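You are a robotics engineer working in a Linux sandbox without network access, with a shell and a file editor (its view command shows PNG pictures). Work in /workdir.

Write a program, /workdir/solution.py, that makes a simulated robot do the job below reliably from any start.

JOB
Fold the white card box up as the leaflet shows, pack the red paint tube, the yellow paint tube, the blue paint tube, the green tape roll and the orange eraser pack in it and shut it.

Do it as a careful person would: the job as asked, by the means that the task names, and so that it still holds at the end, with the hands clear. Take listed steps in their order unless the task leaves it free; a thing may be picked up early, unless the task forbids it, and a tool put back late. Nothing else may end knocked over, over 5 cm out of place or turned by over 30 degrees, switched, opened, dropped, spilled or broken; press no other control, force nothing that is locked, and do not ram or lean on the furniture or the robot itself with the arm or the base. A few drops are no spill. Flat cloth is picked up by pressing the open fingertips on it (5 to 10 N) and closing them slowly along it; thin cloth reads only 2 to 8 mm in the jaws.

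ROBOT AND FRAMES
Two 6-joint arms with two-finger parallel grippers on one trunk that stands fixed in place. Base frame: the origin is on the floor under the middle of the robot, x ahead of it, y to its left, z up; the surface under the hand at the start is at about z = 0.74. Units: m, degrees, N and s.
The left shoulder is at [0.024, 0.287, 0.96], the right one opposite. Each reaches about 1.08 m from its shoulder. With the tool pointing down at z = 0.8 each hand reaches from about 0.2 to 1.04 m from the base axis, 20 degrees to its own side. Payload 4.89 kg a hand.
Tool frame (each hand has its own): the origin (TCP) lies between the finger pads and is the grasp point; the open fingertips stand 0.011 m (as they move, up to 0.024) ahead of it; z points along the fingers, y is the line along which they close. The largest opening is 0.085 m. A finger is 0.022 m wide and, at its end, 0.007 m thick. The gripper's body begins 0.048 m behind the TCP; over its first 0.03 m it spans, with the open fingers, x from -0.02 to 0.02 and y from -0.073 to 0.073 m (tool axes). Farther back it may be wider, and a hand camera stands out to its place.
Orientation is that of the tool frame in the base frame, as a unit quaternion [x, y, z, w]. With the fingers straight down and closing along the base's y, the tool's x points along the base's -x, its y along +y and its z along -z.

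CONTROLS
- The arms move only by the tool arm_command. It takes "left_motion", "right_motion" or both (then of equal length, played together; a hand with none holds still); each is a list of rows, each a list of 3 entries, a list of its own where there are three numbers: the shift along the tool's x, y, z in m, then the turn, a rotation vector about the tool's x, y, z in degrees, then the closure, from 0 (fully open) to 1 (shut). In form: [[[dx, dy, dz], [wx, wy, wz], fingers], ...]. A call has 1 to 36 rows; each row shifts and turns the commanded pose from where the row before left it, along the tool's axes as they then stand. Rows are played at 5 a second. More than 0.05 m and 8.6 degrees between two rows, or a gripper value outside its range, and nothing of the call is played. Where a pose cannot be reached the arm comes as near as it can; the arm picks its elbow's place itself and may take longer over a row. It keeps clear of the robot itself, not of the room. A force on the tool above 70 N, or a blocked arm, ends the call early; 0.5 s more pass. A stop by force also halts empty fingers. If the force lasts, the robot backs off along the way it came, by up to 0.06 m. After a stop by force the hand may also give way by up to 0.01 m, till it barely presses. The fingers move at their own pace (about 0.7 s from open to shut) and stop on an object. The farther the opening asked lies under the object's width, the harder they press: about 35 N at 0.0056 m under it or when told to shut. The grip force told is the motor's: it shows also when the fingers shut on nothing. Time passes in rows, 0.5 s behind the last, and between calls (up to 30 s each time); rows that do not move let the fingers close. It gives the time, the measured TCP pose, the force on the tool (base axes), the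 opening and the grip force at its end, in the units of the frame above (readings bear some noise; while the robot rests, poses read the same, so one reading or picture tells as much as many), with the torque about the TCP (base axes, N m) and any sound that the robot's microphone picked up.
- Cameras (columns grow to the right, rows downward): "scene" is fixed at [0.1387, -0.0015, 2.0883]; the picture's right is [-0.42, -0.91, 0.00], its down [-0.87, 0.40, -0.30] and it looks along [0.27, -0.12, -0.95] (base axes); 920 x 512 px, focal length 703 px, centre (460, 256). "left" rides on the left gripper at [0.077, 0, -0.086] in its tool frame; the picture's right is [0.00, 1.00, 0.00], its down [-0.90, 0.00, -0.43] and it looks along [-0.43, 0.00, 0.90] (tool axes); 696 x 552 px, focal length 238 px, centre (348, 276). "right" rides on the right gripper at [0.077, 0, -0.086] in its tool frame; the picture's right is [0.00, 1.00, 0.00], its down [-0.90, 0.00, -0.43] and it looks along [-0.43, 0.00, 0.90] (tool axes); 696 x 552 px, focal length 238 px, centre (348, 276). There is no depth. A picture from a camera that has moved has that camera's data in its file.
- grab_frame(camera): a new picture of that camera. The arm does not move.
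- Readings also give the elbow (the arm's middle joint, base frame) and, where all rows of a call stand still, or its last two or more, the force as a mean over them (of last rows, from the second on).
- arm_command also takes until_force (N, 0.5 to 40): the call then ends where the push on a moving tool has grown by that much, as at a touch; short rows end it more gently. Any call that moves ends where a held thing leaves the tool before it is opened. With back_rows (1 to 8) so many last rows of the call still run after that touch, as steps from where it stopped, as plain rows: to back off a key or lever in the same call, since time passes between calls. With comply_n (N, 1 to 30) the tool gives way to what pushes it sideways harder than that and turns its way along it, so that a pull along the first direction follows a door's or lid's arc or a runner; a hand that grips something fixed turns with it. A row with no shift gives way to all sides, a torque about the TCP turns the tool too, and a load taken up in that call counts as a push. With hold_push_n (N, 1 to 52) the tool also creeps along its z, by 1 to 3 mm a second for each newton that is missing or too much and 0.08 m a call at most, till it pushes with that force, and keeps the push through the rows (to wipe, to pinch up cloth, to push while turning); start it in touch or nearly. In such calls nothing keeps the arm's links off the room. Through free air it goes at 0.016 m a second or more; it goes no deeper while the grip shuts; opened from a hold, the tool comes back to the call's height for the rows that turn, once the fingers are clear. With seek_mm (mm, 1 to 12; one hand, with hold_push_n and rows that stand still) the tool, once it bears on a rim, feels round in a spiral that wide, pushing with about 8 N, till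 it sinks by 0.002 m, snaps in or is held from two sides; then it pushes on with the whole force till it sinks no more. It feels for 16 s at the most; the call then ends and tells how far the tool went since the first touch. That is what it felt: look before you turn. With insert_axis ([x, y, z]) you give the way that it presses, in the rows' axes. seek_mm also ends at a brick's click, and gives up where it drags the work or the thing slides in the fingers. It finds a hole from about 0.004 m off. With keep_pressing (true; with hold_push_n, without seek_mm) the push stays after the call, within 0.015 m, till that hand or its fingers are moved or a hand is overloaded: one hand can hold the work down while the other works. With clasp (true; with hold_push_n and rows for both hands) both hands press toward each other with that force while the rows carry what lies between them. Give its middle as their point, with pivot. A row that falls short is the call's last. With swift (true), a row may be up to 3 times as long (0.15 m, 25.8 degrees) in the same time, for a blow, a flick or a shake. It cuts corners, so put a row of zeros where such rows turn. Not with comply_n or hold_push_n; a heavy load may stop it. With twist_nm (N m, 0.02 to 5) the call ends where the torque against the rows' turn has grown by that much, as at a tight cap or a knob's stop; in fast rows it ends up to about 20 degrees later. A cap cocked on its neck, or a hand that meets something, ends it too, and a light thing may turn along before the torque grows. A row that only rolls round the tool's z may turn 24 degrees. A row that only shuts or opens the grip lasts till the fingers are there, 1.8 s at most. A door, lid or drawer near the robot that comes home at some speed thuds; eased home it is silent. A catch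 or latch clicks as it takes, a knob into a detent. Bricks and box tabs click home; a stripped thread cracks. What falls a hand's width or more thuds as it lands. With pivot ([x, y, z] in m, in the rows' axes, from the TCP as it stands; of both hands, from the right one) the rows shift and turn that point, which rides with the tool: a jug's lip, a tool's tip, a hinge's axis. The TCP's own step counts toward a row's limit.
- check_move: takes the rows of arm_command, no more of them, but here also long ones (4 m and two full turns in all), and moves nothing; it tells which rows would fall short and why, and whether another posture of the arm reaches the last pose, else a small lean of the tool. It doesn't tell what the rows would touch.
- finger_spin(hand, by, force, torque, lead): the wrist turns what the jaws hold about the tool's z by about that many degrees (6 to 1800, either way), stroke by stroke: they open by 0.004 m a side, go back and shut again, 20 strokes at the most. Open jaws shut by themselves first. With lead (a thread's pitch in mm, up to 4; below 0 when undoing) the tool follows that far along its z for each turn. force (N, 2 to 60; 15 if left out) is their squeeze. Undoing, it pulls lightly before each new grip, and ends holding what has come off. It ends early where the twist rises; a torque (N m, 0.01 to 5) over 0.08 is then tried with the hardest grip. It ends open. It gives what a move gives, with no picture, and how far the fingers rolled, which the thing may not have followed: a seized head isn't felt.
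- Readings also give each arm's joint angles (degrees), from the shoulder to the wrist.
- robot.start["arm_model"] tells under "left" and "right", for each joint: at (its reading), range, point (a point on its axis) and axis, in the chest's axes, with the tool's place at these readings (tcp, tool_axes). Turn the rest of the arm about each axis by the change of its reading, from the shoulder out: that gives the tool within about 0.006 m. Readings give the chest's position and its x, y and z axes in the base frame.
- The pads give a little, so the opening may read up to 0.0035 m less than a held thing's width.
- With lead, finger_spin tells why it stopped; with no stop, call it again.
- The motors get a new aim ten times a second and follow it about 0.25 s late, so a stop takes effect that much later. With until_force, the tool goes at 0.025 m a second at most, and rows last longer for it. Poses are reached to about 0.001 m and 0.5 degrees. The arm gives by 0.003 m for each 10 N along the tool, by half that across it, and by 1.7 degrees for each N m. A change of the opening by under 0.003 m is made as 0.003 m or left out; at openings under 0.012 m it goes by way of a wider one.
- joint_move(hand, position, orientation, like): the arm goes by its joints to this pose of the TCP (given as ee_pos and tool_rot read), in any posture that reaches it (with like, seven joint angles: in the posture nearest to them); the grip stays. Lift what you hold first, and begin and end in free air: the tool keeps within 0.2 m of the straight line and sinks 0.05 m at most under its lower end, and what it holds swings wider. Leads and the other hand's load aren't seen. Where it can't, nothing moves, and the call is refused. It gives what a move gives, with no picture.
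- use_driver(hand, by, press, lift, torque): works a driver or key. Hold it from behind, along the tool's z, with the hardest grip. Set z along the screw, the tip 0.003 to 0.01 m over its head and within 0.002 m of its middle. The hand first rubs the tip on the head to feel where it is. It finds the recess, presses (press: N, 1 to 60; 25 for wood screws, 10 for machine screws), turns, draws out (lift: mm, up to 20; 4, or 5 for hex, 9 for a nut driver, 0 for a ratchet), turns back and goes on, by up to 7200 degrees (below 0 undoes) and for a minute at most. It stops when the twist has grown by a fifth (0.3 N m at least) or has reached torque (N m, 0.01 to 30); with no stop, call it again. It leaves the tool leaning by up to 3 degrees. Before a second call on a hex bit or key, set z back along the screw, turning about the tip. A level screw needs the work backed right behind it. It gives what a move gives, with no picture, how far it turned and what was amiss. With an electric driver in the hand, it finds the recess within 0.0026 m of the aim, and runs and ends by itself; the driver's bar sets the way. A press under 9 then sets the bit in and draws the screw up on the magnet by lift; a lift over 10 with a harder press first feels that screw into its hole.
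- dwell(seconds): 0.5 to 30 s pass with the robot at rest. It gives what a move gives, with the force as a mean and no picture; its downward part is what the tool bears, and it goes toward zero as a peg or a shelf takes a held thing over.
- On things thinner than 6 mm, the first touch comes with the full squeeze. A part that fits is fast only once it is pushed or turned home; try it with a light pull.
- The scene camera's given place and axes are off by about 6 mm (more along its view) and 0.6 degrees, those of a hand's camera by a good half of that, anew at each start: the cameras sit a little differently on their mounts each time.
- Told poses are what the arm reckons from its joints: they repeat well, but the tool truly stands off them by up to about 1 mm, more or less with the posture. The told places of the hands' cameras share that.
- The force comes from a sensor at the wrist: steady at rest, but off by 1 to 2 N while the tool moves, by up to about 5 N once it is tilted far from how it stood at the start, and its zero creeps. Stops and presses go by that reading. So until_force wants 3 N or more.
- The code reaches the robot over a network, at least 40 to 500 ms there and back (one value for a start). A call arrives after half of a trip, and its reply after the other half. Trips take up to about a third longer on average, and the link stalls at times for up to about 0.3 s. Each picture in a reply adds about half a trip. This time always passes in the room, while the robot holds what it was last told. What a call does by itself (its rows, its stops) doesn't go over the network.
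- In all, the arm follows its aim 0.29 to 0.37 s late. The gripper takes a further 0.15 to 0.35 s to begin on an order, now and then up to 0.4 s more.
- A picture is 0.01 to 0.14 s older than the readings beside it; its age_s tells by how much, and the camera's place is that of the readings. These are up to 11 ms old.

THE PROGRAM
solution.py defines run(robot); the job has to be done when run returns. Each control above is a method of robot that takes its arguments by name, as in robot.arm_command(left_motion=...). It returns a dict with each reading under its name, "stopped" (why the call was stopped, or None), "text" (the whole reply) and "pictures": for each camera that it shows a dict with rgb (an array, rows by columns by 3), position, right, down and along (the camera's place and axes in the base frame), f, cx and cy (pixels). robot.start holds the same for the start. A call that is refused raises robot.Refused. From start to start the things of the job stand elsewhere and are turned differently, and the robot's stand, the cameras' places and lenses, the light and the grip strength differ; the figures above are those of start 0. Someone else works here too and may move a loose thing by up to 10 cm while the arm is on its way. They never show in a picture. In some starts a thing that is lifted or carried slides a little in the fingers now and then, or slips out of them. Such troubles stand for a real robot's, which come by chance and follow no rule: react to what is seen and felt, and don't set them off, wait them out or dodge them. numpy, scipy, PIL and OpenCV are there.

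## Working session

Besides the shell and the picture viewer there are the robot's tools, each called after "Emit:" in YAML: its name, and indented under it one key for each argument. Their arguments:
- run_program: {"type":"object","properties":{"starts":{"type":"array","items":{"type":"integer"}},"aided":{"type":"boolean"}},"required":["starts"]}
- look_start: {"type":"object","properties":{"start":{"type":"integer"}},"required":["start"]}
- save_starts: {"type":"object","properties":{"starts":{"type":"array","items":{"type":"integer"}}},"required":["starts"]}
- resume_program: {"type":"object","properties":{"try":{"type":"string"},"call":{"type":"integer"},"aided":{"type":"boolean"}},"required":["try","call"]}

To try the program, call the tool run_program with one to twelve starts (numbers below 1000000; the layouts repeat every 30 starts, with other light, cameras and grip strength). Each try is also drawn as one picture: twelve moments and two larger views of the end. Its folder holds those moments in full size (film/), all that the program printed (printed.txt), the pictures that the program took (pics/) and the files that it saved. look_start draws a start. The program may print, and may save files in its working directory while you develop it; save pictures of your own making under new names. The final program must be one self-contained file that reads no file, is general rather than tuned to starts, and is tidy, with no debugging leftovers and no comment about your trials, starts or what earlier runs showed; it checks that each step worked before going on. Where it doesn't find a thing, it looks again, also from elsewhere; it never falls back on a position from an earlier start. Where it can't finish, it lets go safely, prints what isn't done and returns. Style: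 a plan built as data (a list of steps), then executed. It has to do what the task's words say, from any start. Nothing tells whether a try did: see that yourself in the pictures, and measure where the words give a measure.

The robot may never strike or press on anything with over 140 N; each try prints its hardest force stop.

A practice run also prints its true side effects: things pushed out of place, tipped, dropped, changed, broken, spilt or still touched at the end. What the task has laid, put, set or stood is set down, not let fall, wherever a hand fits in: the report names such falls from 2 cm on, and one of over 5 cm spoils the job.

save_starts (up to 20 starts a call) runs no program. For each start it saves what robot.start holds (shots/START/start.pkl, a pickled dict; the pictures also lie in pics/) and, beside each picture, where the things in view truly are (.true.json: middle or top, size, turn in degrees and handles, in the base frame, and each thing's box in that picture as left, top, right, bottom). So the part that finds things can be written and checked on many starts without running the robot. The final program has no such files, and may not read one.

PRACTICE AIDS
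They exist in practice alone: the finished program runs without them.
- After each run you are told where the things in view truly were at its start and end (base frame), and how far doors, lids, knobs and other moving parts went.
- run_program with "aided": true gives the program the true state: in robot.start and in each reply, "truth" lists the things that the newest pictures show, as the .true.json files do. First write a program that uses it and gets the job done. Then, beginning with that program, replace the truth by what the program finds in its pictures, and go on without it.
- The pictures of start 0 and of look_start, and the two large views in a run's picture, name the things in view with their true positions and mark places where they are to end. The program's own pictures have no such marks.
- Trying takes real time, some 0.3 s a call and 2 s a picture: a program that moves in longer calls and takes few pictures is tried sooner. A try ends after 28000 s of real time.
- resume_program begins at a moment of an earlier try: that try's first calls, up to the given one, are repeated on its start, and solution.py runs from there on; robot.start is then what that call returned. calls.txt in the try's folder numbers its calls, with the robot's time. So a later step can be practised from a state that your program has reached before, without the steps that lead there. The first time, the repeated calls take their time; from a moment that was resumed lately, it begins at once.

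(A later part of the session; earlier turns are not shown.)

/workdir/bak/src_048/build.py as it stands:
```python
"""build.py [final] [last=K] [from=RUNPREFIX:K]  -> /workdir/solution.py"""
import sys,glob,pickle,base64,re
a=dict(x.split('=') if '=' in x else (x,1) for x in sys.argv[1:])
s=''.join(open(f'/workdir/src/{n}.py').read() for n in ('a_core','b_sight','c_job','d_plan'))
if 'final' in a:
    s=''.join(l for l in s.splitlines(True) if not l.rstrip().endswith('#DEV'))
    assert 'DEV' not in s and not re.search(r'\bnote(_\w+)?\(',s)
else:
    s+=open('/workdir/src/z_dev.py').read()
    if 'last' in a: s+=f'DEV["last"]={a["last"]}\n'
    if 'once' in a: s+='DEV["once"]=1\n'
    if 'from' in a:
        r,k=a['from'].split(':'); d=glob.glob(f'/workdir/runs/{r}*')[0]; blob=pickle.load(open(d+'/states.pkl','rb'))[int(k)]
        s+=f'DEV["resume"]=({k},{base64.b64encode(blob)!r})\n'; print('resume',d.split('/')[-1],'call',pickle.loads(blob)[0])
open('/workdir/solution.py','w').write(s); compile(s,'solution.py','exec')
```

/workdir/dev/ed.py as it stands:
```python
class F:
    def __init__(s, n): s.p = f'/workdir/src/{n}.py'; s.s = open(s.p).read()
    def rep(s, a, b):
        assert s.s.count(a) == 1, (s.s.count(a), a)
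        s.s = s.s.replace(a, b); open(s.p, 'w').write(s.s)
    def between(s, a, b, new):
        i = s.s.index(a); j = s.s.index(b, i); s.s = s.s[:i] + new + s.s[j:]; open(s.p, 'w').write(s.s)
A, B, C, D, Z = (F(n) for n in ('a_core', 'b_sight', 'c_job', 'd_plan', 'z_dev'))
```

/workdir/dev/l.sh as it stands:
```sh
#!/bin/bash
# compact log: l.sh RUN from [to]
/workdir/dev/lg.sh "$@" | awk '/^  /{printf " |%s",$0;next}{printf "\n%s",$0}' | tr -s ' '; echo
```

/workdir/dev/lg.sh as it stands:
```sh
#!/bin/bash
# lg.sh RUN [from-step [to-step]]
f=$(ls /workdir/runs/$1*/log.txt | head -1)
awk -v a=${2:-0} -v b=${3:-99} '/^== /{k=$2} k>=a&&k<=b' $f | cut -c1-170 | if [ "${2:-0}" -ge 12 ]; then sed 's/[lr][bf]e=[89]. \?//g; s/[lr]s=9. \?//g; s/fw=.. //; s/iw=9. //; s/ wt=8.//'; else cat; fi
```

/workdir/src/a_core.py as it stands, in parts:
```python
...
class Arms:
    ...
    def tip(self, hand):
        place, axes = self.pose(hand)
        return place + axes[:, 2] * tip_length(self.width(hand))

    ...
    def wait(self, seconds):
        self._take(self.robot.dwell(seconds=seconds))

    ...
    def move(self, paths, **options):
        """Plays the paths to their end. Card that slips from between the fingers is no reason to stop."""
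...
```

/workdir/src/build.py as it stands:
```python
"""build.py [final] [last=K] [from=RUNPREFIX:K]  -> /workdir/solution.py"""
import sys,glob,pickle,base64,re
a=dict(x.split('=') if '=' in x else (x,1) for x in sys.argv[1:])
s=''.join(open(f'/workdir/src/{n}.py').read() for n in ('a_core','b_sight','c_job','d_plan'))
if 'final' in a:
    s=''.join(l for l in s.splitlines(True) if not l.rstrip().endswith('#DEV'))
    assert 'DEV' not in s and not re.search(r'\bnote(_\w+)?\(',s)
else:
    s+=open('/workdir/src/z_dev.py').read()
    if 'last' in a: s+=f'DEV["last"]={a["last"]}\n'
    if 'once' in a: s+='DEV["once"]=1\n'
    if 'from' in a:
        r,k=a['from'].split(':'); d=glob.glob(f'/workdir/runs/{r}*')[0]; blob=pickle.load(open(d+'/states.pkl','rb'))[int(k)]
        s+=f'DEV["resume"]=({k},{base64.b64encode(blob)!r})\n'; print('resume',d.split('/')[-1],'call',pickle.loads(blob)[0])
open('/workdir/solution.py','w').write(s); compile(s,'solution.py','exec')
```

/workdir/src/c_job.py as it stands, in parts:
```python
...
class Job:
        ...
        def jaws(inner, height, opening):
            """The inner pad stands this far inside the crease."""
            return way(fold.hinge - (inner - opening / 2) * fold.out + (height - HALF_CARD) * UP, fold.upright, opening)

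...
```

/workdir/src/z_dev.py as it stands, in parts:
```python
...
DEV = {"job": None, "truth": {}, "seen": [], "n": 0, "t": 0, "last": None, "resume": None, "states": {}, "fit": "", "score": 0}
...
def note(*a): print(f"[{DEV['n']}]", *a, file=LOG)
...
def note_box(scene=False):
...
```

Emit:
run_program:
  starts: [0,21,10,16]
  aided: true

```text
start 0: the program ran to its end; ended at 608 s after 309 calls; force stops 0; side effects: none; picture: runs/061_start0/film.png
truly, at the start (base frame, m): white card box middle [0.572, -0.122, 0.741], turned 109.0 degrees; red paint tube middle [0.416, 0.236, 0.75], turned -162.0 degrees; white card box inside top [0.571, -0.122, 0.743], turned 109.0 degrees; yellow paint tube middle [0.447, 0.063, 0.75], turned 28.0 degrees; blue paint tube middle [0.575, 0.137, 0.75], turned -98.0 degrees; green tape roll middle [0.605, -0.315, 0.749], turned -80.0 degrees; orange eraser pack middle [0.457, -0.37, 0.749], turned 137.0 degrees; leather washer middle [0.535, 0.312, 0.758], turned 90.0 degrees; brass post bar middle [0.592, 0.312, 0.778], turned -90.0 degrees; leather washer middle [0.485, 0.312, 0.758], turned 90.0 degrees; white card box right front ear middle [0.622, 0.022, 0.741], turned to -0.0 degrees (shut 90.0, open 0.0); white card box right side middle [0.533, -0.009, 0.741], turned to 0.0 degrees (shut 90.0, open 0.0); fittings board middle [0.495, 0.312, 0.749], turned -90.0 degrees; brass thumb nut middle [0.435, 0.312, 0.754], turned 90.0 degrees; brass thumb nut middle [0.385, 0.312, 0.754], turned 90.0 degrees; white card box right back ear middle [0.447, -0.04, 0.741], turned to 0.0 degrees (shut 90.0, open 0.0)
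truly, at the end (base frame, m): white card box middle [0.451, -0.068, 0.741], turned -90.0 degrees; red paint tube middle [0.416, 0.236, 0.75], turned -162.0 degrees; white card box inside top [0.453, -0.068, 0.743], turned -90.0 degrees; yellow paint tube middle [0.663, 0.172, 0.75], turned 29.0 degrees; blue paint tube middle [0.549, 0.192, 0.75], turned -96.0 degrees; green tape roll middle [0.592, -0.353, 0.749], turned -78.0 degrees; orange eraser pack middle [0.457, -0.37, 0.749], turned 137.0 degrees; white card box wall top middle [0.385, -0.067, 0.787], turned to 81.4 degrees (shut 90.0, open 0.0); white card box right side middle [0.45, -0.164, 0.764], turned to 90.3 degrees (shut 90.0, open 0.0); white card box inner wall middle [0.389, -0.067, 0.765], turned to 97.6 degrees (shut 90.0, open 0.0); white card box front wall middle [0.382, -0.067, 0.764], turned to 89.4 degrees (shut 90.0, open 0.0); white card box right back ear middle [0.514, -0.139, 0.764], turned to 93.8 degrees (shut 90.0, open 0.0); white card box back wall middle [0.543, -0.068, 0.741], turned to -0.0 degrees (shut 90.0, open 0.0); white card box left back ear middle [0.516, 0.003, 0.764], turned to 91.6 degrees (shut 90.0, open 0.0); white card box left side middle [0.452, 0.029, 0.764], turned to 88.7 degrees (shut 90.0, open 0.0); white card box lid middle [0.629, -0.069, 0.742], turned to 0.0 degrees (shut 90.0, open 0.0)
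truly, parts that move: white card box right front ear turns from 90 (shut) to 0 (open) degrees: -0 at the start, -50.4 to 152.7 on the way, 89.6 at the end; white card box right side turns from 90 (shut) to 0 (open) degrees: 0 at the start, 0 to 152.1 on the way, 90.3 at the end; white card box right back ear turns from 90 (shut) to 0 (open) degrees: 0 at the start, -50.3 to 160.7 on the way, 93.8 at the end; white card box left side turns from 90 (shut) to 0 (open) degrees: 0 at the start, 0 to 150.3 on the way, 88.7 at the end; white card box left back ear turns from 90 (shut) to 0 (open) degrees: 0 at the start, -43.5 to 157.6 on the way, 91.6 at the end; white card box back wall turns from 90 (shut) to 0 (open) degrees: -0 at the start, -0.2 to -0 on the way, -0 at the end; white card box front wall turns from 90 (shut) to 0 (open) degrees: -0 at the start, -0 to 92 on the way, 89.4 at the end; white card box wall top turns from 90 (shut) to 0 (open) degrees: -0 at the start, -0 to 98.7 on the way, 81.4 at the end
stand the back wall and the lid up: the lid is not between the fingers
stand the back wall and the lid up: the lid is not between the fingers
stand the back wall and the lid up: the lid is not between the fingers
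stand the back wall and the lid up: the lid is not between the fingers
Not done: stand the back wall and the lid up; fold the lid's left wing; fold the lid's right wing; fold the lid's flap; pack the red paint tube; pack the yellow paint tube; pack the blue paint tube; pack the green tape roll; pack the orange eraser pack; check that all five things are in the box; shut the lid; take the hands away

start 21: the program ran to its end; ended at 1154 s after 529 calls; force stops 0; side effects: none; picture: runs/061_start21/film.png
truly, at the start (base frame, m): white card box middle [0.641, 0.149, 0.741], turned 18.0 degrees; red paint tube middle [0.343, 0.23, 0.75], turned -96.0 degrees; white card box inside top [0.64, 0.151, 0.743], turned 18.0 degrees; yellow paint tube middle [0.403, 0.101, 0.75], turned -122.0 degrees; blue paint tube middle [0.391, 0.323, 0.75], turned 158.0 degrees; green tape roll middle [0.375, -0.126, 0.749], turned -55.0 degrees; orange eraser pack middle [0.477, -0.071, 0.749], turned -170.0 degrees; brass post bar middle [0.592, 0.462, 0.778], turned -90.0 degrees; leather washer middle [0.535, 0.462, 0.758], turned 90.0 degrees; leather washer middle [0.485, 0.462, 0.758], turned 90.0 degrees; fittings board middle [0.495, 0.462, 0.749], turned -90.0 degrees; red journal section middle [0.549, 0.605, 0.756], turned -90.0 degrees; brass thumb nut middle [0.435, 0.462, 0.754], turned 90.0 degrees; white card box lid flap middle [0.562, 0.397, 0.742], turned to 0.0 degrees (shut 90.0, open 0.0); pink journal section middle [0.637, 0.605, 0.756], turned -90.0 degrees; purple journal section middle [0.461, 0.605, 0.756], turned -90.0 degrees
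truly, at the end (base frame, m): white card box middle [0.417, 0.025, 0.741], turned -94.0 degrees; red paint tube middle [0.424, 0.09, 0.753], turned 176.0 degrees; white card box inside top [0.419, 0.025, 0.743], turned -94.0 degrees; yellow paint tube middle [0.421, 0.051, 0.753], turned 175.0 degrees; blue paint tube middle [0.414, -0.038, 0.753], turned 176.0 degrees; green tape roll middle [0.455, 0.004, 0.752], turned -155.0 degrees; orange eraser pack middle [0.392, 0.006, 0.752], turned -93.0 degrees; brass thumb nut middle [0.385, 0.462, 0.754], turned 90.0 degrees; brass thumb nut middle [0.435, 0.462, 0.754], turned 90.0 degrees; leather washer middle [0.485, 0.462, 0.758], turned 90.0 degrees; orange journal section middle [0.373, 0.605, 0.756], turned -90.0 degrees; purple journal section middle [0.461, 0.605, 0.756], turned -90.0 degrees; fittings board middle [0.495, 0.462, 0.749], turned -90.0 degrees; leather washer middle [0.535, 0.462, 0.758], turned 90.0 degrees; drying rest middle [0.505, 0.605, 0.747], turned -90.0 degrees; red journal section middle [0.549, 0.605, 0.756], turned -90.0 degrees
truly, parts that move: white card box lid flap turns from 90 (shut) to 0 (open) degrees: 0 at the start, -8.8 to 126.6 on the way, 74.5 at the end; white card box lid turns from 90 (shut) to 0 (open) degrees: -0 at the start, -0 to 136.1 on the way, 81.7 at the end; white card box back wall turns from 90 (shut) to 0 (open) degrees: 0 at the start, 0 to 82.7 on the way, 10.7 at the end; white card box left lid wing turns from 90 (shut) to 0 (open) degrees: 0 at the start, -1.6 to 7.4 on the way, -1.5 at the end; white card box left back ear turns from 90 (shut) to 0 (open) degrees: 0 at the start, -39.3 to 156.3 on the way, 91 at the end; white card box right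 lid wing turns from 90 (shut) to 0 (open) degrees: 0 at the start, -1.5 to 7.6 on the way, -1.5 at the end; white card box front wall turns from 90 (shut) to 0 (open) degrees: -0 at the start, -0 to 92.1 on the way, 89.4 at the end; white card box wall top turns from 90 (shut) to 0 (open) degrees: -0 at the start, -0 to 98.4 on the way, 93.9 at the end
clear the way for folding: the orange eraser pack is not where it was
shut the lid: the lid has sprung open

start 10: the program ran to its end; ended at 823 s after 431 calls; force stops 1, the hardest at 86 N; side effects: none; picture: runs/061_start10/film.png
truly, at the start (base frame, m): white card box middle [0.57, 0.14, 0.741], turned -77.0 degrees; red paint tube middle [0.661, 0.314, 0.75], turned -67.0 degrees; white card box inside top [0.572, 0.14, 0.743], turned -77.0 degrees; yellow paint tube middle [0.528, 0.367, 0.75], turned -122.0 degrees; blue paint tube middle [0.759, 0.457, 0.75], turned -88.0 degrees; green tape roll middle [0.634, -0.09, 0.749], turned -26.0 degrees; orange eraser pack middle [0.503, -0.092, 0.749], turned 97.0 degrees; leather washer middle [0.635, 0.512, 0.758], turned 90.0 degrees; leather washer middle [0.585, 0.512, 0.758], turned 90.0 degrees; brass post bar middle [0.692, 0.512, 0.778], turned -90.0 degrees; fittings board middle [0.595, 0.512, 0.749], turned -90.0 degrees; brass thumb nut middle [0.535, 0.512, 0.754], turned 90.0 degrees; white card box right front ear middle [0.504, 0.004, 0.741], turned to -0.0 degrees (shut 90.0, open 0.0); white card box right side middle [0.596, 0.024, 0.741], turned to 0.0 degrees (shut 90.0, open 0.0); brass thumb nut middle [0.485, 0.512, 0.754], turned 90.0 degrees; red journal section middle [0.649, 0.655, 0.756], turned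 -90.0 degrees
truly, at the end (base frame, m): white card box middle [0.44, 0.054, 0.741], turned -99.0 degrees; red paint tube middle [0.45, 0.121, 0.753], turned -10.0 degrees; white card box inside top [0.442, 0.054, 0.743], turned -99.0 degrees; yellow paint tube middle [0.449, 0.082, 0.753], turned 173.0 degrees; blue paint tube middle [0.435, -0.007, 0.753], turned 172.0 degrees; green tape roll middle [0.472, 0.032, 0.752], turned 41.0 degrees; orange eraser pack middle [0.415, 0.04, 0.752], turned 81.0 degrees; white card box lid flap middle [0.615, 0.027, 0.882], turned to 55.4 degrees (shut 90.0, open 0.0); white card box wall top middle [0.375, 0.064, 0.786], turned to 93.6 degrees (shut 90.0, open 0.0); white card box right lid wing middle [0.559, -0.055, 0.825], turned to 97.1 degrees (shut 90.0, open 0.0); white card box right side middle [0.425, -0.041, 0.764], turned to 90.7 degrees (shut 90.0, open 0.0); white card box lid middle [0.585, 0.032, 0.813], turned to 30.0 degrees (shut 90.0, open 0.0); white card box right back ear middle [0.493, -0.026, 0.764], turned to 93.1 degrees (shut 90.0, open 0.0); white card box inner wall middle [0.378, 0.064, 0.764], turned to 85.5 degrees (shut 90.0, open 0.0); white card box front wall middle [0.371, 0.065, 0.764], turned to 89.4 degrees (shut 90.0, open 0.0); white card box left side middle [0.455, 0.15, 0.764], turned to 89.7 degrees (shut 90.0, open 0.0)
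truly, parts that move: white card box right front ear turns from 90 (shut) to 0 (open) degrees: -0 at the start, -44.1 to 151.9 on the way, 89.6 at the end; white card box right side turns from 90 (shut) to 0 (open) degrees: 0 at the start, 0 to 150.5 on the way, 90.7 at the end; white card box left side turns from 90 (shut) to 0 (open) degrees: 0 at the start, 0 to 149.2 on the way, 89.7 at the end; white card box left back ear turns from 90 (shut) to 0 (open) degrees: 0 at the start, -38.8 to 162.3 on the way, 94.4 at the end; white card box left front ear turns from 90 (shut) to 0 (open) degrees: -0 at the start, -38.8 to 155.1 on the way, 89.6 at the end; white card box back wall turns from 90 (shut) to 0 (open) degrees: -0 at the start, -0 to 60.7 on the way, 24.8 at the end; white card box left lid wing turns from 90 (shut) to 0 (open) degrees: -0 at the start, -0.1 to 1.7 on the way, -0.1 at the end; white card box front wall turns from 90 (shut) to 0 (open) degrees: -0 at the start, -0 to 92.3 on the way, 89.4 at the end
shut the lid: a move was stopped: stopped in row 22 (right hand): the force on the tool passed its limit at 86 N (the readings are from after the stop); the commanded pose is now the measured one
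shut the lid: the holding hand met no card
shut the lid: the holding hand met no card
shut the lid: the holding hand met no card
Not done: shut the lid; take the hands away

start 16: the program ran to its end; ended at 407 s after 214 calls; force stops 0; side effects: none; picture: runs/061_start16/film.png
truly, at the start (base frame, m): white card box middle [0.634, -0.046, 0.741], turned -93.0 degrees; red paint tube middle [0.549, 0.343, 0.75], turned -160.0 degrees; white card box inside top [0.635, -0.046, 0.743], turned -93.0 degrees; yellow paint tube middle [0.885, 0.196, 0.75], turned -75.0 degrees; blue paint tube middle [0.661, 0.305, 0.75], turned 25.0 degrees; green tape roll middle [0.517, -0.244, 0.749], turned 149.0 degrees; orange eraser pack middle [0.614, -0.27, 0.749], turned -161.0 degrees; leather washer middle [0.635, 0.412, 0.758], turned 90.0 degrees; brass thumb nut middle [0.585, 0.412, 0.754], turned 90.0 degrees; leather washer middle [0.685, 0.412, 0.758], turned 90.0 degrees; fittings board middle [0.645, 0.412, 0.749], turned -90.0 degrees; brass thumb nut middle [0.535, 0.412, 0.754], turned 90.0 degrees; brass post bar middle [0.742, 0.412, 0.778], turned -90.0 degrees; white card box right back ear middle [0.719, -0.169, 0.741], turned to 0.0 degrees (shut 90.0, open 0.0); white card box right side middle [0.628, -0.165, 0.741], turned to 0.0 degrees (shut 90.0, open 0.0); purple journal section middle [0.611, 0.555, 0.756], turned -90.0 degrees
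truly, at the end (base frame, m): white card box middle [0.625, -0.048, 0.742], turned -93.0 degrees; red paint tube middle [0.549, 0.343, 0.75], turned -160.0 degrees; white card box inside top [0.627, -0.048, 0.743], turned -93.0 degrees; yellow paint tube middle [0.883, 0.223, 0.75], turned -76.0 degrees; blue paint tube middle [0.661, 0.305, 0.75], turned 25.0 degrees; green tape roll middle [0.517, -0.244, 0.749], turned 149.0 degrees; orange eraser pack middle [0.614, -0.27, 0.749], turned -161.0 degrees; white card box right side middle [0.621, -0.145, 0.764], turned to 88.1 degrees (shut 90.0, open 0.0); white card box inner wall middle [0.548, -0.044, 0.793], turned to 45.9 degrees (shut 90.0, open 0.0); white card box right back ear middle [0.686, -0.123, 0.765], turned to 93.5 degrees (shut 90.0, open 0.0); white card box wall top middle [0.528, -0.043, 0.779], turned to 55.8 degrees (shut 90.0, open 0.0); white card box right front ear middle [0.557, -0.113, 0.765], turned to 91.2 degrees (shut 90.0, open 0.0); white card box front wall middle [0.542, -0.044, 0.759], turned to 49.0 degrees (shut 90.0, open 0.0); white card box back wall middle [0.717, -0.053, 0.742], turned to 0.0 degrees (shut 90.0, open 0.0); white card box left back ear middle [0.693, 0.021, 0.765], turned to 93.2 degrees (shut 90.0, open 0.0); white card box left front ear middle [0.563, 0.024, 0.765], turned to 88.9 degrees (shut 90.0, open 0.0)
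truly, parts that move: white card box right back ear turns from 90 (shut) to 0 (open) degrees: 0 at the start, -41.2 to 160.3 on the way, 93.5 at the end; white card box right side turns from 90 (shut) to 0 (open) degrees: 0 at the start, 0 to 149.8 on the way, 88.1 at the end; white card box right front ear turns from 90 (shut) to 0 (open) degrees: -0 at the start, -41.3 to 156.1 on the way, 91.2 at the end; white card box front wall turns from 90 (shut) to 0 (open) degrees: -0 at the start, -0 to 92.4 on the way, 49 at the end; white card box wall top turns from 90 (shut) to 0 (open) degrees: -0 at the start, -0 to 98 on the way, 55.8 at the end; white card box back wall turns from 90 (shut) to 0 (open) degrees: -0 at the start, -0 to -0 on the way, 0 at the end; white card box left side turns from 90 (shut) to 0 (open) degrees: 0 at the start, 0 to 149.5 on the way, 88 at the end; white card box inner wall turns from 90 (shut) to 0 (open) degrees: 0 at the start, -1.2 to 81.5 on the way, 45.9 at the end
fold and lock the front wall: the tabs did not click into their slots
fold and lock the front wall: the front wall slipped off the finger
fold and lock the front wall: the front wall slipped off the finger
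fold and lock the front wall: the front wall slipped off the finger
Not done: fold and lock the front wall; clear the way for the lid; square the tray up; stand the back wall and the lid up; fold the lid's left wing; fold the lid's right wing; fold the lid's flap; pack the red paint tube; pack the yellow paint tube; pack the blue paint tube; pack the green tape roll; pack the orange eraser pack; check that all five things are in the box; shut the lid; take the hands away
```

```bash
cd /workdir
sed -i 's/-ge 12/-ge 13/' dev/lg.sh
for s in 16 0 21; do dev/l.sh 061_start$s 11 11 | sed 's/[lr][bf]e=[89]. \?//g; s/[lr]s=[89]. \?//g; s/ e([^)]*)//' | grep -v -E "sight|feel|hinge" | cut -c1-130 | awk '/FAILED/{print;exit}1' | ( [ $s = 16 ] && cat || grep -E "==|front up|rolled|straddled|closing|pushed|pressed|!!" ) ; done
```

```text
== 11 fold and lock the front wall @call 119 t=236
[126] hold right r tip(39.1 1.0 6.6) F(-0.1 3.3 24.2) w0.0
[131] first l tip(-0.8 -159.7 40.3) F(-0.7 -8.6 3.3) w0.0 | true (0.5 0.0 -0.3) fw=8 iw=14 wt=25
[133] second l tip(-0.6 -140.4 56.7) F(1.4 -3.3 -0.1) w0.0 | true (0.5 0.0 -0.3) fw=30 iw=11 wt=23
[135] lifted l tip(-0.6 -119.7 70.8) F(-0.3 -2.9 0.3) w0.0 | true (0.5 0.0 -0.3) fw=49 iw=8 wt=20
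[137] ajar 3.3 | true (0.5 0.0 -0.3) fw=23 iw=1 wt=10
[139] front up l tip(-23.8 -77.6 80.3) F(1.7 -1.6 0.6) w0.0 | true (0.5 0.0 -0.3) fw=80 iw=6 wt=17
[140] rolled l tip(-23.5 -39.0 59.6) F(1.0 -0.6 6.9) w0.0 | true (0.5 0.0 -0.3) fw=92 iw=13 lfe=105 rfe=105 wt=56
[141] straddled l tip(-23.6 -55.0 14.8) F(0.4 -1.4 5.8) w31.0 | true (0.5 0.0 -0.3) fw=91 iw=46 wt=98
[142] closing l tip(-23.4 -56.3 13.8) F(2.1 0.0 3.4) w28.1 | true (0.5 0.0 -0.3) fw=90 iw=51 wt=98
[143] closing l tip(-23.3 -59.0 13.6) F(3.0 0.1 -0.6) w23.8 | true (0.5 0.0 -0.3) fw=90 iw=58 wt=98
[144] closing l tip(-23.9 -60.3 14.8) F(3.1 4.4 -2.4) w22.0 | true (0.5 0.0 -0.3) fw=89 iw=61 wt=97
[145] closing l tip(-23.7 -61.2 14.7) F(3.2 5.3 -5.3) w21.2 | true (0.6 -1.0 -0.3) fw=89 iw=64 wt=95
[146] closing l tip(-23.7 -63.3 14.9) F(3.3 5.0 -7.6) w19.4 | true (0.6 -1.9 -0.3) fw=88 iw=74 wt=88
[147] closing l tip(-23.7 -63.9 14.9) F(3.4 5.8 -7.6) w18.7 | true (0.6 -1.9 -0.3) fw=88 iw=78 wt=85
[148] pushed l tip(-23.7 -64.4 14.8) F(-0.9 -0.1 16.9) w18.0 | true (0.7 -2.9 -0.3) fw=88 iw=82 wt=83
[150] pressed l tip(-24.2 -64.1 47.9) F(-1.7 -1.1 14.7) w0.0 | true (0.7 -2.9 -0.3) fw=48 iw=57 wt=66
[151] pressed l tip(-24.2 -63.9 47.7) F(-2.3 -2.4 20.3) w0.0 | true (0.7 -2.9 -0.3) fw=49 iw=57 wt=65
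[152] FAILED the tabs did not click into their slots
== 11 fold and lock the front wall @call 163 t=310
[183] front up l tip(24.4 -77.5 79.9) F(0.3 -0.9 -0.5) w0.0 | true (-1.0 0.2 -0.1) fw=83 iw=6 wt=13
[184] rolled l tip(23.8 -40.0 58.7) F(1.7 1.5 5.3) w0.0 | true (-1.0 0.2 -0.1) fw=92 iw=13 lfe=104 rfe=103 wt=58
[185] straddled l tip(23.6 -55.2 12.9) F(0.4 2.0 4.3) w31.0 | true (-1.0 0.2 -0.1) fw=91 iw=47 wt=99
[186] closing l tip(24.0 -58.2 12.3) F(-0.6 -0.7 1.5) w24.8 | true (-1.0 0.2 -0.1) fw=90 iw=57 wt=98
[187] closing l tip(23.9 -59.1 12.4) F(-0.7 2.1 -1.1) w23.0 | true (-1.0 0.2 -0.1) fw=89 iw=60 wt=98
[188] closing l tip(24.3 -60.8 13.1) F(-2.3 2.0 -4.8) w21.2 | true (-1.3 -0.7 -0.1) fw=89 iw=68 wt=92
[189] closing l tip(24.4 -63.1 14.3) F(-0.1 -1.2 -7.1) w16.9 | true (-1.3 -0.7 -0.1) fw=89 iw=90 wt=78
[190] !! stopped in row 3 (left hand): the held thing left the tool; the commanded pose is now the measured one 
[191] closing l tip(24.0 -64.8 18.1) F(0.1 0.2 -0.6) w12.2 | true (-1.0 0.2 0.9) fw=90 iw=100 wt=79
[192] closing l tip(24.0 -65.7 18.1) F(-0.4 1.9 -0.7) w10.1 | true (-0.0 -0.1 -0.1) fw=90 iw=100 wt=80
[193] !! heard: click, click
[193] pushed l tip(23.3 -66.0 17.0) F(5.0 4.1 19.3) w9.7 | true (-1.0 0.2 -0.1) fw=90 iw=100 wt=81
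[195] pressed l tip(23.7 -65.3 48.4) F(3.7 2.5 13.5) w0.0 | true (-1.0 0.2 -0.1) fw=89 iw=98 wt=81
== 11 fold and lock the front wall @call 228 t=476
[248] front up r tip(-24.5 -77.2 80.4) F(-0.3 -1.3 -0.7) w0.0 | true (0.8 0.8 -0.2) fw=81 iw=6 wt=15
[249] rolled r tip(-23.6 -38.8 59.2) F(-0.6 0.9 7.3) w0.0 | true (0.8 0.8 -0.2) fw=92 iw=13 lfe=104 rfe=104 wt=56
[250] straddled r tip(-23.7 -54.5 13.2) F(-0.7 2.3 3.0) w30.4 | true (0.8 0.8 -0.2) fw=91 iw=49 wt=98
[251] closing r tip(-23.8 -56.2 12.4) F(-0.5 3.7 1.2) w25.9 | true (0.8 0.8 -0.2) fw=90 iw=55 wt=98
[252] closing r tip(-24.0 -58.0 12.2) F(1.0 2.2 -3.6) w23.0 | true (0.8 0.8 -0.2) fw=89 iw=60 wt=98
[253] closing r tip(-23.9 -58.9 12.9) F(2.0 5.2 -7.9) w21.8 | true (0.8 0.8 -0.2) fw=89 iw=68 wt=92
[254] closing r tip(-24.2 -61.4 13.5) F(2.5 4.2 -7.8) w17.9 | true (0.8 0.8 -0.2) fw=88 iw=86 wt=80
[255] closing r tip(-24.4 -63.5 14.5) F(1.5 4.5 -8.2) w14.1 | true (0.5 -0.1 -0.2) fw=89 iw=100 wt=72
[256] closing r tip(-24.5 -64.2 14.7) F(0.3 5.2 -7.0) w12.5 | true (0.5 -0.1 -0.2) fw=89 iw=105 wt=70
[257] pushed r tip(-24.5 -65.7 14.7) F(-8.5 1.0 14.3) w9.6 | true (0.5 -0.1 -0.2) fw=90 iw=109 wt=71
[259] !! heard: click, click
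[259] pressed r tip(-23.9 -64.3 48.1) F(-4.2 -0.4 16.1) w0.0 | true (0.5 -0.1 -0.2) fw=90 iw=96 wt=83
```

```bash
cd /workdir/dev; python3 - <<'E'
from ed import *
C.between('''                   + [jaws(29.1, 20, 36), jaws(28.5, 12, 30)]}''','''        for height in (41, 38):''','''                   + [jaws(29.1, 20, 36), jaws(28.5, 2.5, 30)]}, speed=30, loaded=True)
        note("straddled", tip(hand)); note_box()  #DEV
        for opening in (26, 22, 18, 15, 12, 9, 5.5):
            arms.move({hand: [jaws(opening / 2 + max(opening / 2 - 1.5, 3), 5.5, opening)] * 3}, speed=30, loaded=True)
            note("closing", tip(hand), arms.state[hand + "_finger_force"]); note_box()  #DEV
        arms.wait(2)
        note("waited", tip(hand)); note_box()  #DEV
        arms.move({hand: [jaws(13.5, 5.5, 21)] * 4 + [jaws(13.5, 62, 21), jaws(4, 62, 0)]}, speed=80, loaded=True)
        note("opened", tip(hand)); note_box()  #DEV
''')
E
cd ..; python3 src/build.py from=061_start16:11 last=12 once
dev/l.sh 061_start0 14 14 | sed 's/[lr][bf]e=[89]. \?//g; s/[lr]s=[89]. \?//g' | cut -c1-150 | awk '/FAILED/{print;exit}1'; dev/l.sh 061_start21 14 17 | sed 's/[lr][bf]e=[89]. \?//g; s/[lr]s=[89]. \?//g; s/ iw=[0-9]*//; s/ wt=[0-9]*//' | grep -v sight| cut -c1-190
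```

```text
resume 061_start16 call 119

== 14 stand the back wall and the lid up @call 213 t=426
[216] sight n89/111 eig28 bare0.00 bloat0.73 rms0.27 | true (0.7 0.9 0.7) 
[219] hold left l tip(58.2 -16.4 8.5) e(1.3 1.2 11.0) F(-1.6 -4.1 23.5) w0.0
[221] sight n80/111 eig22 bare0.00 bloat0.57 rms0.25 | true (0.1 0.9 0.6) 
[225] feel 3.5 r tip(52.3 285.6 11.9) e(0.4 -0.0 12.4) F(-0.2 0.1 -1.1) w0.0
[226] feel 6.5 r tip(52.2 283.3 11.3) e(0.3 0.7 11.8) F(-0.2 -0.4 -0.5) w0.0
[227] feel 9.5 r tip(52.2 280.8 12.0) e(0.2 1.2 12.5) F(-0.3 -0.8 -0.9) w0.0
[228] feel 12.5 r tip(52.1 277.1 11.9) e(0.2 0.5 12.4) F(-0.9 -0.0 -1.1) w0.0
[231] back | true (0.1 0.9 0.6) 
[234] astride r tip(32.6 89.0 166.6) e(0.7 -1.1 11.3) F(0.3 -0.2 -0.8) w19.4 | true (0.1 0.9 0.6) 
[235] taken r tip(33.1 89.7 166.7) e(1.1 -0.4 11.4) F(0.1 -0.2 -0.6) w0.0 | true (0.1 0.9 0.6) 
[235] FAILED the lid is not between the fingers

== 14 stand the back wall and the lid up @call 294 t=629
[300] hold left l tip(57.1 -18.1 9.2) e(-0.1 1.0 11.6) F(1.1 -3.7 30.9) w0.0
[306] feel 3.5 r tip(52.0 288.8 0.0) e(0.0 3.1 0.5) F(-2.7 12.0 -0.2) w0.0
[306] hinge [ 52. 113.4 1.5]
[307] first r tip(52.5 264.6 79.1) e(0.5 0.8 0.5) F(0.4 2.8 0.0) w0.0 | true (-1.6 -1.0 -0.4) bw=5 lf=3
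[311] back | true (-1.6 -1.0 -0.4) bw=23 lf=1
[314] astride r tip(32.9 89.9 154.9) e(0.8 -0.3 -0.3) F(0.6 -0.4 -0.1) w19.5 | true (-1.6 -1.0 -0.4) l=52 lf=2
[315] taken r tip(32.3 90.3 155.4) e(0.3 0.3 0.2) F(-0.2 0.3 0.1) w3.2 | true (-1.6 -1.0 -0.4) l=53 lf=-5
[317] r tip(31.7 42.0 157.7) e(-0.3 0.6 0.0) F(-0.6 1.6 0.8) w3.8 | true (-1.6 0.0 -0.4) l=47 lf=-9
== 15 fold the lid's left wing @call 318 t=696
[323] over l tip(-78.2 72.8 130.2) e(-8.4 -0.6 2.0) F(-30.6 -4.8 2.7) w0.0 r tip(43.0 92.9 153.8) e(10.5 3.0 -1.1) F(32.7 3.0 -1.6) w9.3 | true (43.2 -28.3 16.6) bw=38 llw=2 l=47 lf=11 
[325] resistance 7.4 | true (8.2 -35.1 3.6) bw=41 llw=7 l=40 lf=9 
== 16 fold the lid's right wing @call 325 t=719
[329] taken l tip(-31.7 89.8 154.8) e(0.3 -0.2 -0.3) F(1.9 1.6 0.4) w3.2 | true (0.3 -21.0 0.6) bw=41 l=45 lf=4 
[334] over r tip(79.4 73.0 129.4) e(9.5 -0.4 1.2) F(32.3 -4.4 3.0) w0.0 l tip(-43.0 92.2 154.0) e(-10.6 2.1 -0.9) F(-31.0 3.1 0.1) w9.3 | true (-43.8 -26.7 -15.4) bw=40 l=45 lf=10 rlw=2 
[336] resistance 6.3 | true (-8.8 -33.9 -3.4) bw=41 l=40 lf=9 rlw=8 
== 17 fold the lid's flap @call 336 t=752
[341] hold right r tip(-9.0 -17.9 8.6) e(-1.3 1.1 11.0) F(0.3 -4.9 29.7) w0.0
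[343] taken l tip(-32.5 89.9 179.6) e(-0.6 -0.0 0.4) F(1.7 -0.0 -0.3) w3.2 | true (-2.7 -23.0 -0.4) bw=44 lf=4
[345] twist l tip(-31.6 147.1 145.7) e(0.2 -3.0 -3.7) F(5.0 -13.4 -6.6) w8.3 | true (-2.7 -19.0 -0.4) bw=40 l=12 lf=93
[346] released | true (-2.7 -19.0 -1.4) bw=31 lf=54
```

Emit:
resume_program:
  try: "061_start16"
  call: 119
  aided: true

```text
start 16: the program ran to its end; ended at 310 s after 33 calls; force stops 0; side effects: kit box is still touched; picture: runs/062_start16/film.png
truly, at the start (base frame, m): white card box middle [0.634, -0.046, 0.741], turned -93.0 degrees; red paint tube middle [0.549, 0.343, 0.75], turned -160.0 degrees; white card box inside top [0.635, -0.046, 0.743], turned -93.0 degrees; yellow paint tube middle [0.885, 0.196, 0.75], turned -75.0 degrees; blue paint tube middle [0.661, 0.305, 0.75], turned 25.0 degrees; green tape roll middle [0.517, -0.244, 0.749], turned 149.0 degrees; orange eraser pack middle [0.614, -0.27, 0.749], turned -161.0 degrees; leather washer middle [0.635, 0.412, 0.758], turned 90.0 degrees; brass thumb nut middle [0.585, 0.412, 0.754], turned 90.0 degrees; leather washer middle [0.685, 0.412, 0.758], turned 90.0 degrees; fittings board middle [0.645, 0.412, 0.749], turned -90.0 degrees; brass thumb nut middle [0.535, 0.412, 0.754], turned 90.0 degrees; brass post bar middle [0.742, 0.412, 0.778], turned -90.0 degrees; white card box right back ear middle [0.719, -0.169, 0.741], turned to 0.0 degrees (shut 90.0, open 0.0); white card box right side middle [0.628, -0.165, 0.741], turned to 0.0 degrees (shut 90.0, open 0.0); purple journal section middle [0.611, 0.555, 0.756], turned -90.0 degrees
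truly, at the end (base frame, m): white card box middle [0.632, -0.046, 0.741], turned -93.0 degrees; white card box inside top [0.634, -0.046, 0.743], turned -93.0 degrees; yellow paint tube middle [0.883, 0.223, 0.75], turned -76.0 degrees; blue paint tube middle [0.661, 0.305, 0.75], turned 25.0 degrees; green tape roll middle [0.517, -0.244, 0.749], turned 149.0 degrees; orange eraser pack middle [0.614, -0.27, 0.749], turned -161.0 degrees; white card box right side middle [0.627, -0.142, 0.764], turned to 90.3 degrees (shut 90.0, open 0.0); white card box right back ear middle [0.692, -0.12, 0.764], turned to 93.5 degrees (shut 90.0, open 0.0); white card box right front ear middle [0.562, -0.11, 0.764], turned to 89.6 degrees (shut 90.0, open 0.0); white card box inner wall middle [0.57, -0.043, 0.765], turned to 97.7 degrees (shut 90.0, open 0.0); white card box wall top middle [0.566, -0.042, 0.787], turned to 81.3 degrees (shut 90.0, open 0.0); white card box front wall middle [0.563, -0.042, 0.764], turned to 89.4 degrees (shut 90.0, open 0.0); white card box back wall middle [0.724, -0.051, 0.741], turned to 0.0 degrees (shut 90.0, open 0.0); white card box left front ear middle [0.57, 0.025, 0.764], turned to 89.6 degrees (shut 90.0, open 0.0); white card box left back ear middle [0.7, 0.022, 0.764], turned to 93.3 degrees (shut 90.0, open 0.0); white card box left side middle [0.637, 0.05, 0.764], turned to 90.3 degrees (shut 90.0, open 0.0)
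truly, parts that move: white card box right back ear turns from 90 (shut) to 0 (open) degrees: 0 at the start, -41.2 to 160.3 on the way, 93.5 at the end; white card box right side turns from 90 (shut) to 0 (open) degrees: 0 at the start, 0 to 149.8 on the way, 90.3 at the end; white card box right front ear turns from 90 (shut) to 0 (open) degrees: -0 at the start, -41.3 to 156.1 on the way, 89.6 at the end; white card box front wall turns from 90 (shut) to 0 (open) degrees: -0 at the start, -0 to 92.3 on the way, 89.4 at the end; white card box wall top turns from 90 (shut) to 0 (open) degrees: -0 at the start, -0 to 97.5 on the way, 81.3 at the end; white card box back wall turns from 90 (shut) to 0 (open) degrees: -0 at the start, -0 to -0 on the way, 0 at the end; white card box left side turns from 90 (shut) to 0 (open) degrees: 0 at the start, 0 to 149.5 on the way, 90.3 at the end; white card box inner wall turns from 90 (shut) to 0 (open) degrees: 0 at the start, -1.2 to 108.7 on the way, 97.7 at the end
```

```bash
cd /workdir; dev/l.sh 062_start16 11 11 | sed 's/[lr][bf]e=[89]. \?//g; s/[lr]s=[89]. \?//g; s/ e([^)]*)//' | grep -E "straddled|closing|waited|opened|pressed|!!" | cut -c1-130; dev/l.sh 061_start0 13 14 | cut -c1-150 | head -16; sed -n '213,226p' runs/061_start0/calls.txt | tr '\n' ';'
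```

```text
[141] straddled l tip(-23.7 -54.5 5.3) F(0.2 -0.2 3.8) w31.0 | true (0.4 0.1 -0.3) fw=90 iw=53 wt=98
[142] closing l tip(-23.6 -56.7 4.5) F(0.9 2.4 -3.2) w26.6 4.1 | true (0.4 0.1 -0.3) fw=89 iw=59 wt=97
[143] closing l tip(-23.8 -58.2 4.6) F(3.9 5.3 -6.5) w25.6 9.6 | true (0.4 0.1 -0.3) fw=89 iw=62 wt=97
[144] closing l tip(-23.6 -60.4 4.8) F(3.4 4.5 -4.3) w22.3 12.9 | true (0.5 -0.9 -0.3) fw=88 iw=75 wt=88
[145] closing l tip(-23.7 -62.2 4.9) F(2.4 4.1 -3.7) w19.1 12.3 | true (0.5 -0.9 -0.3) fw=89 iw=87 wt=80
[146] closing l tip(-23.6 -63.8 4.9) F(2.8 3.6 -4.7) w15.8 13.3 | true (0.5 -0.9 -0.3) fw=89 iw=97 wt=74
[147] closing l tip(-23.7 -66.0 5.1) F(-0.0 -1.3 -3.8) w11.2 4.5 | true (0.5 -0.9 -0.3) fw=90 iw=108 wt=70
[148] closing l tip(-23.8 -67.0 5.1) F(2.0 -3.2 -4.0) w9.4 10.0 | true (0.5 -0.9 -0.3) fw=90 iw=109 wt=71
[149] waited l tip(-23.8 -66.9 5.1) F(1.9 -3.1 -3.6) w9.4 | true (0.5 -0.9 -0.3) fw=90 iw=109 wt=71
[150] opened l tip(-23.9 -64.9 62.6) F(0.2 0.1 -0.2) w0.0 | true (0.5 -0.9 -0.3) fw=90 iw=103 wt=76
[151] !! heard: click, click
[151] pressed l tip(-24.1 -64.2 48.1) F(-1.3 -0.6 14.0) w0.0 | true (0.5 -0.9 -0.3) fw=90 iw=98 wt=81

== 13 square the tray up @call 202 t=396
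[205] sight n127/139 eig27 bare0.00 bloat0.99 rms0.45 | true (-2.3 -1.3 0.0) ls=89
[208] pinch r tip(-1.3 -67.3 41.4) e(-1.4 -1.1 11.5) F(0.8 0.9 -1.0) w10.1
[213] sight n125/142 eig23 bare0.00 bloat0.07 rms0.34 | true (-1.2 2.4 0.5) ls=89
== 14 stand the back wall and the lid up @call 213 t=426
[216] sight n89/111 eig28 bare0.00 bloat0.73 rms0.27 | true (0.7 0.9 0.7) ls=89
[219] hold left l tip(58.2 -16.4 8.5) e(1.3 1.2 11.0) F(-1.6 -4.1 23.5) w0.0
[221] sight n80/111 eig22 bare0.00 bloat0.57 rms0.25 | true (0.1 0.9 0.6) ls=89
[225] feel 3.5 r tip(52.3 285.6 11.9) e(0.4 -0.0 12.4) F(-0.2 0.1 -1.1) w0.0
[226] feel 6.5 r tip(52.2 283.3 11.3) e(0.3 0.7 11.8) F(-0.2 -0.4 -0.5) w0.0
[227] feel 9.5 r tip(52.2 280.8 12.0) e(0.2 1.2 12.5) F(-0.3 -0.8 -0.9) w0.0
[228] feel 12.5 r tip(52.1 277.1 11.9) e(0.2 0.5 12.4) F(-0.9 -0.0 -1.1) w0.0
[231] back | true (0.1 0.9 0.6) ls=89
[234] astride r tip(32.6 89.0 166.6) e(0.7 -1.1 11.3) F(0.3 -0.2 -0.8) w19.4 | true (0.1 0.9 0.6) ls=89
[235] taken r tip(33.1 89.7 166.7) e(1.1 -0.4 11.4) F(0.1 -0.2 -0.6) w0.0 | true (0.1 0.9 0.6) ls=89
213 425.9 s grab_frame;214 430.7 s arm_command;215 431.8 s dwell;216 431.9 s grab_frame;217 433.3 s arm_command;218 434.9 s arm_command;219 435.8 s arm_command;220 436.9 s dwell;221 437.0 s grab_frame;222 439.0 s arm_command;223 441.7 s arm_command;224 443.2 s arm_command;225 445.0 s arm_command;226 445.9 s arm_command;
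```

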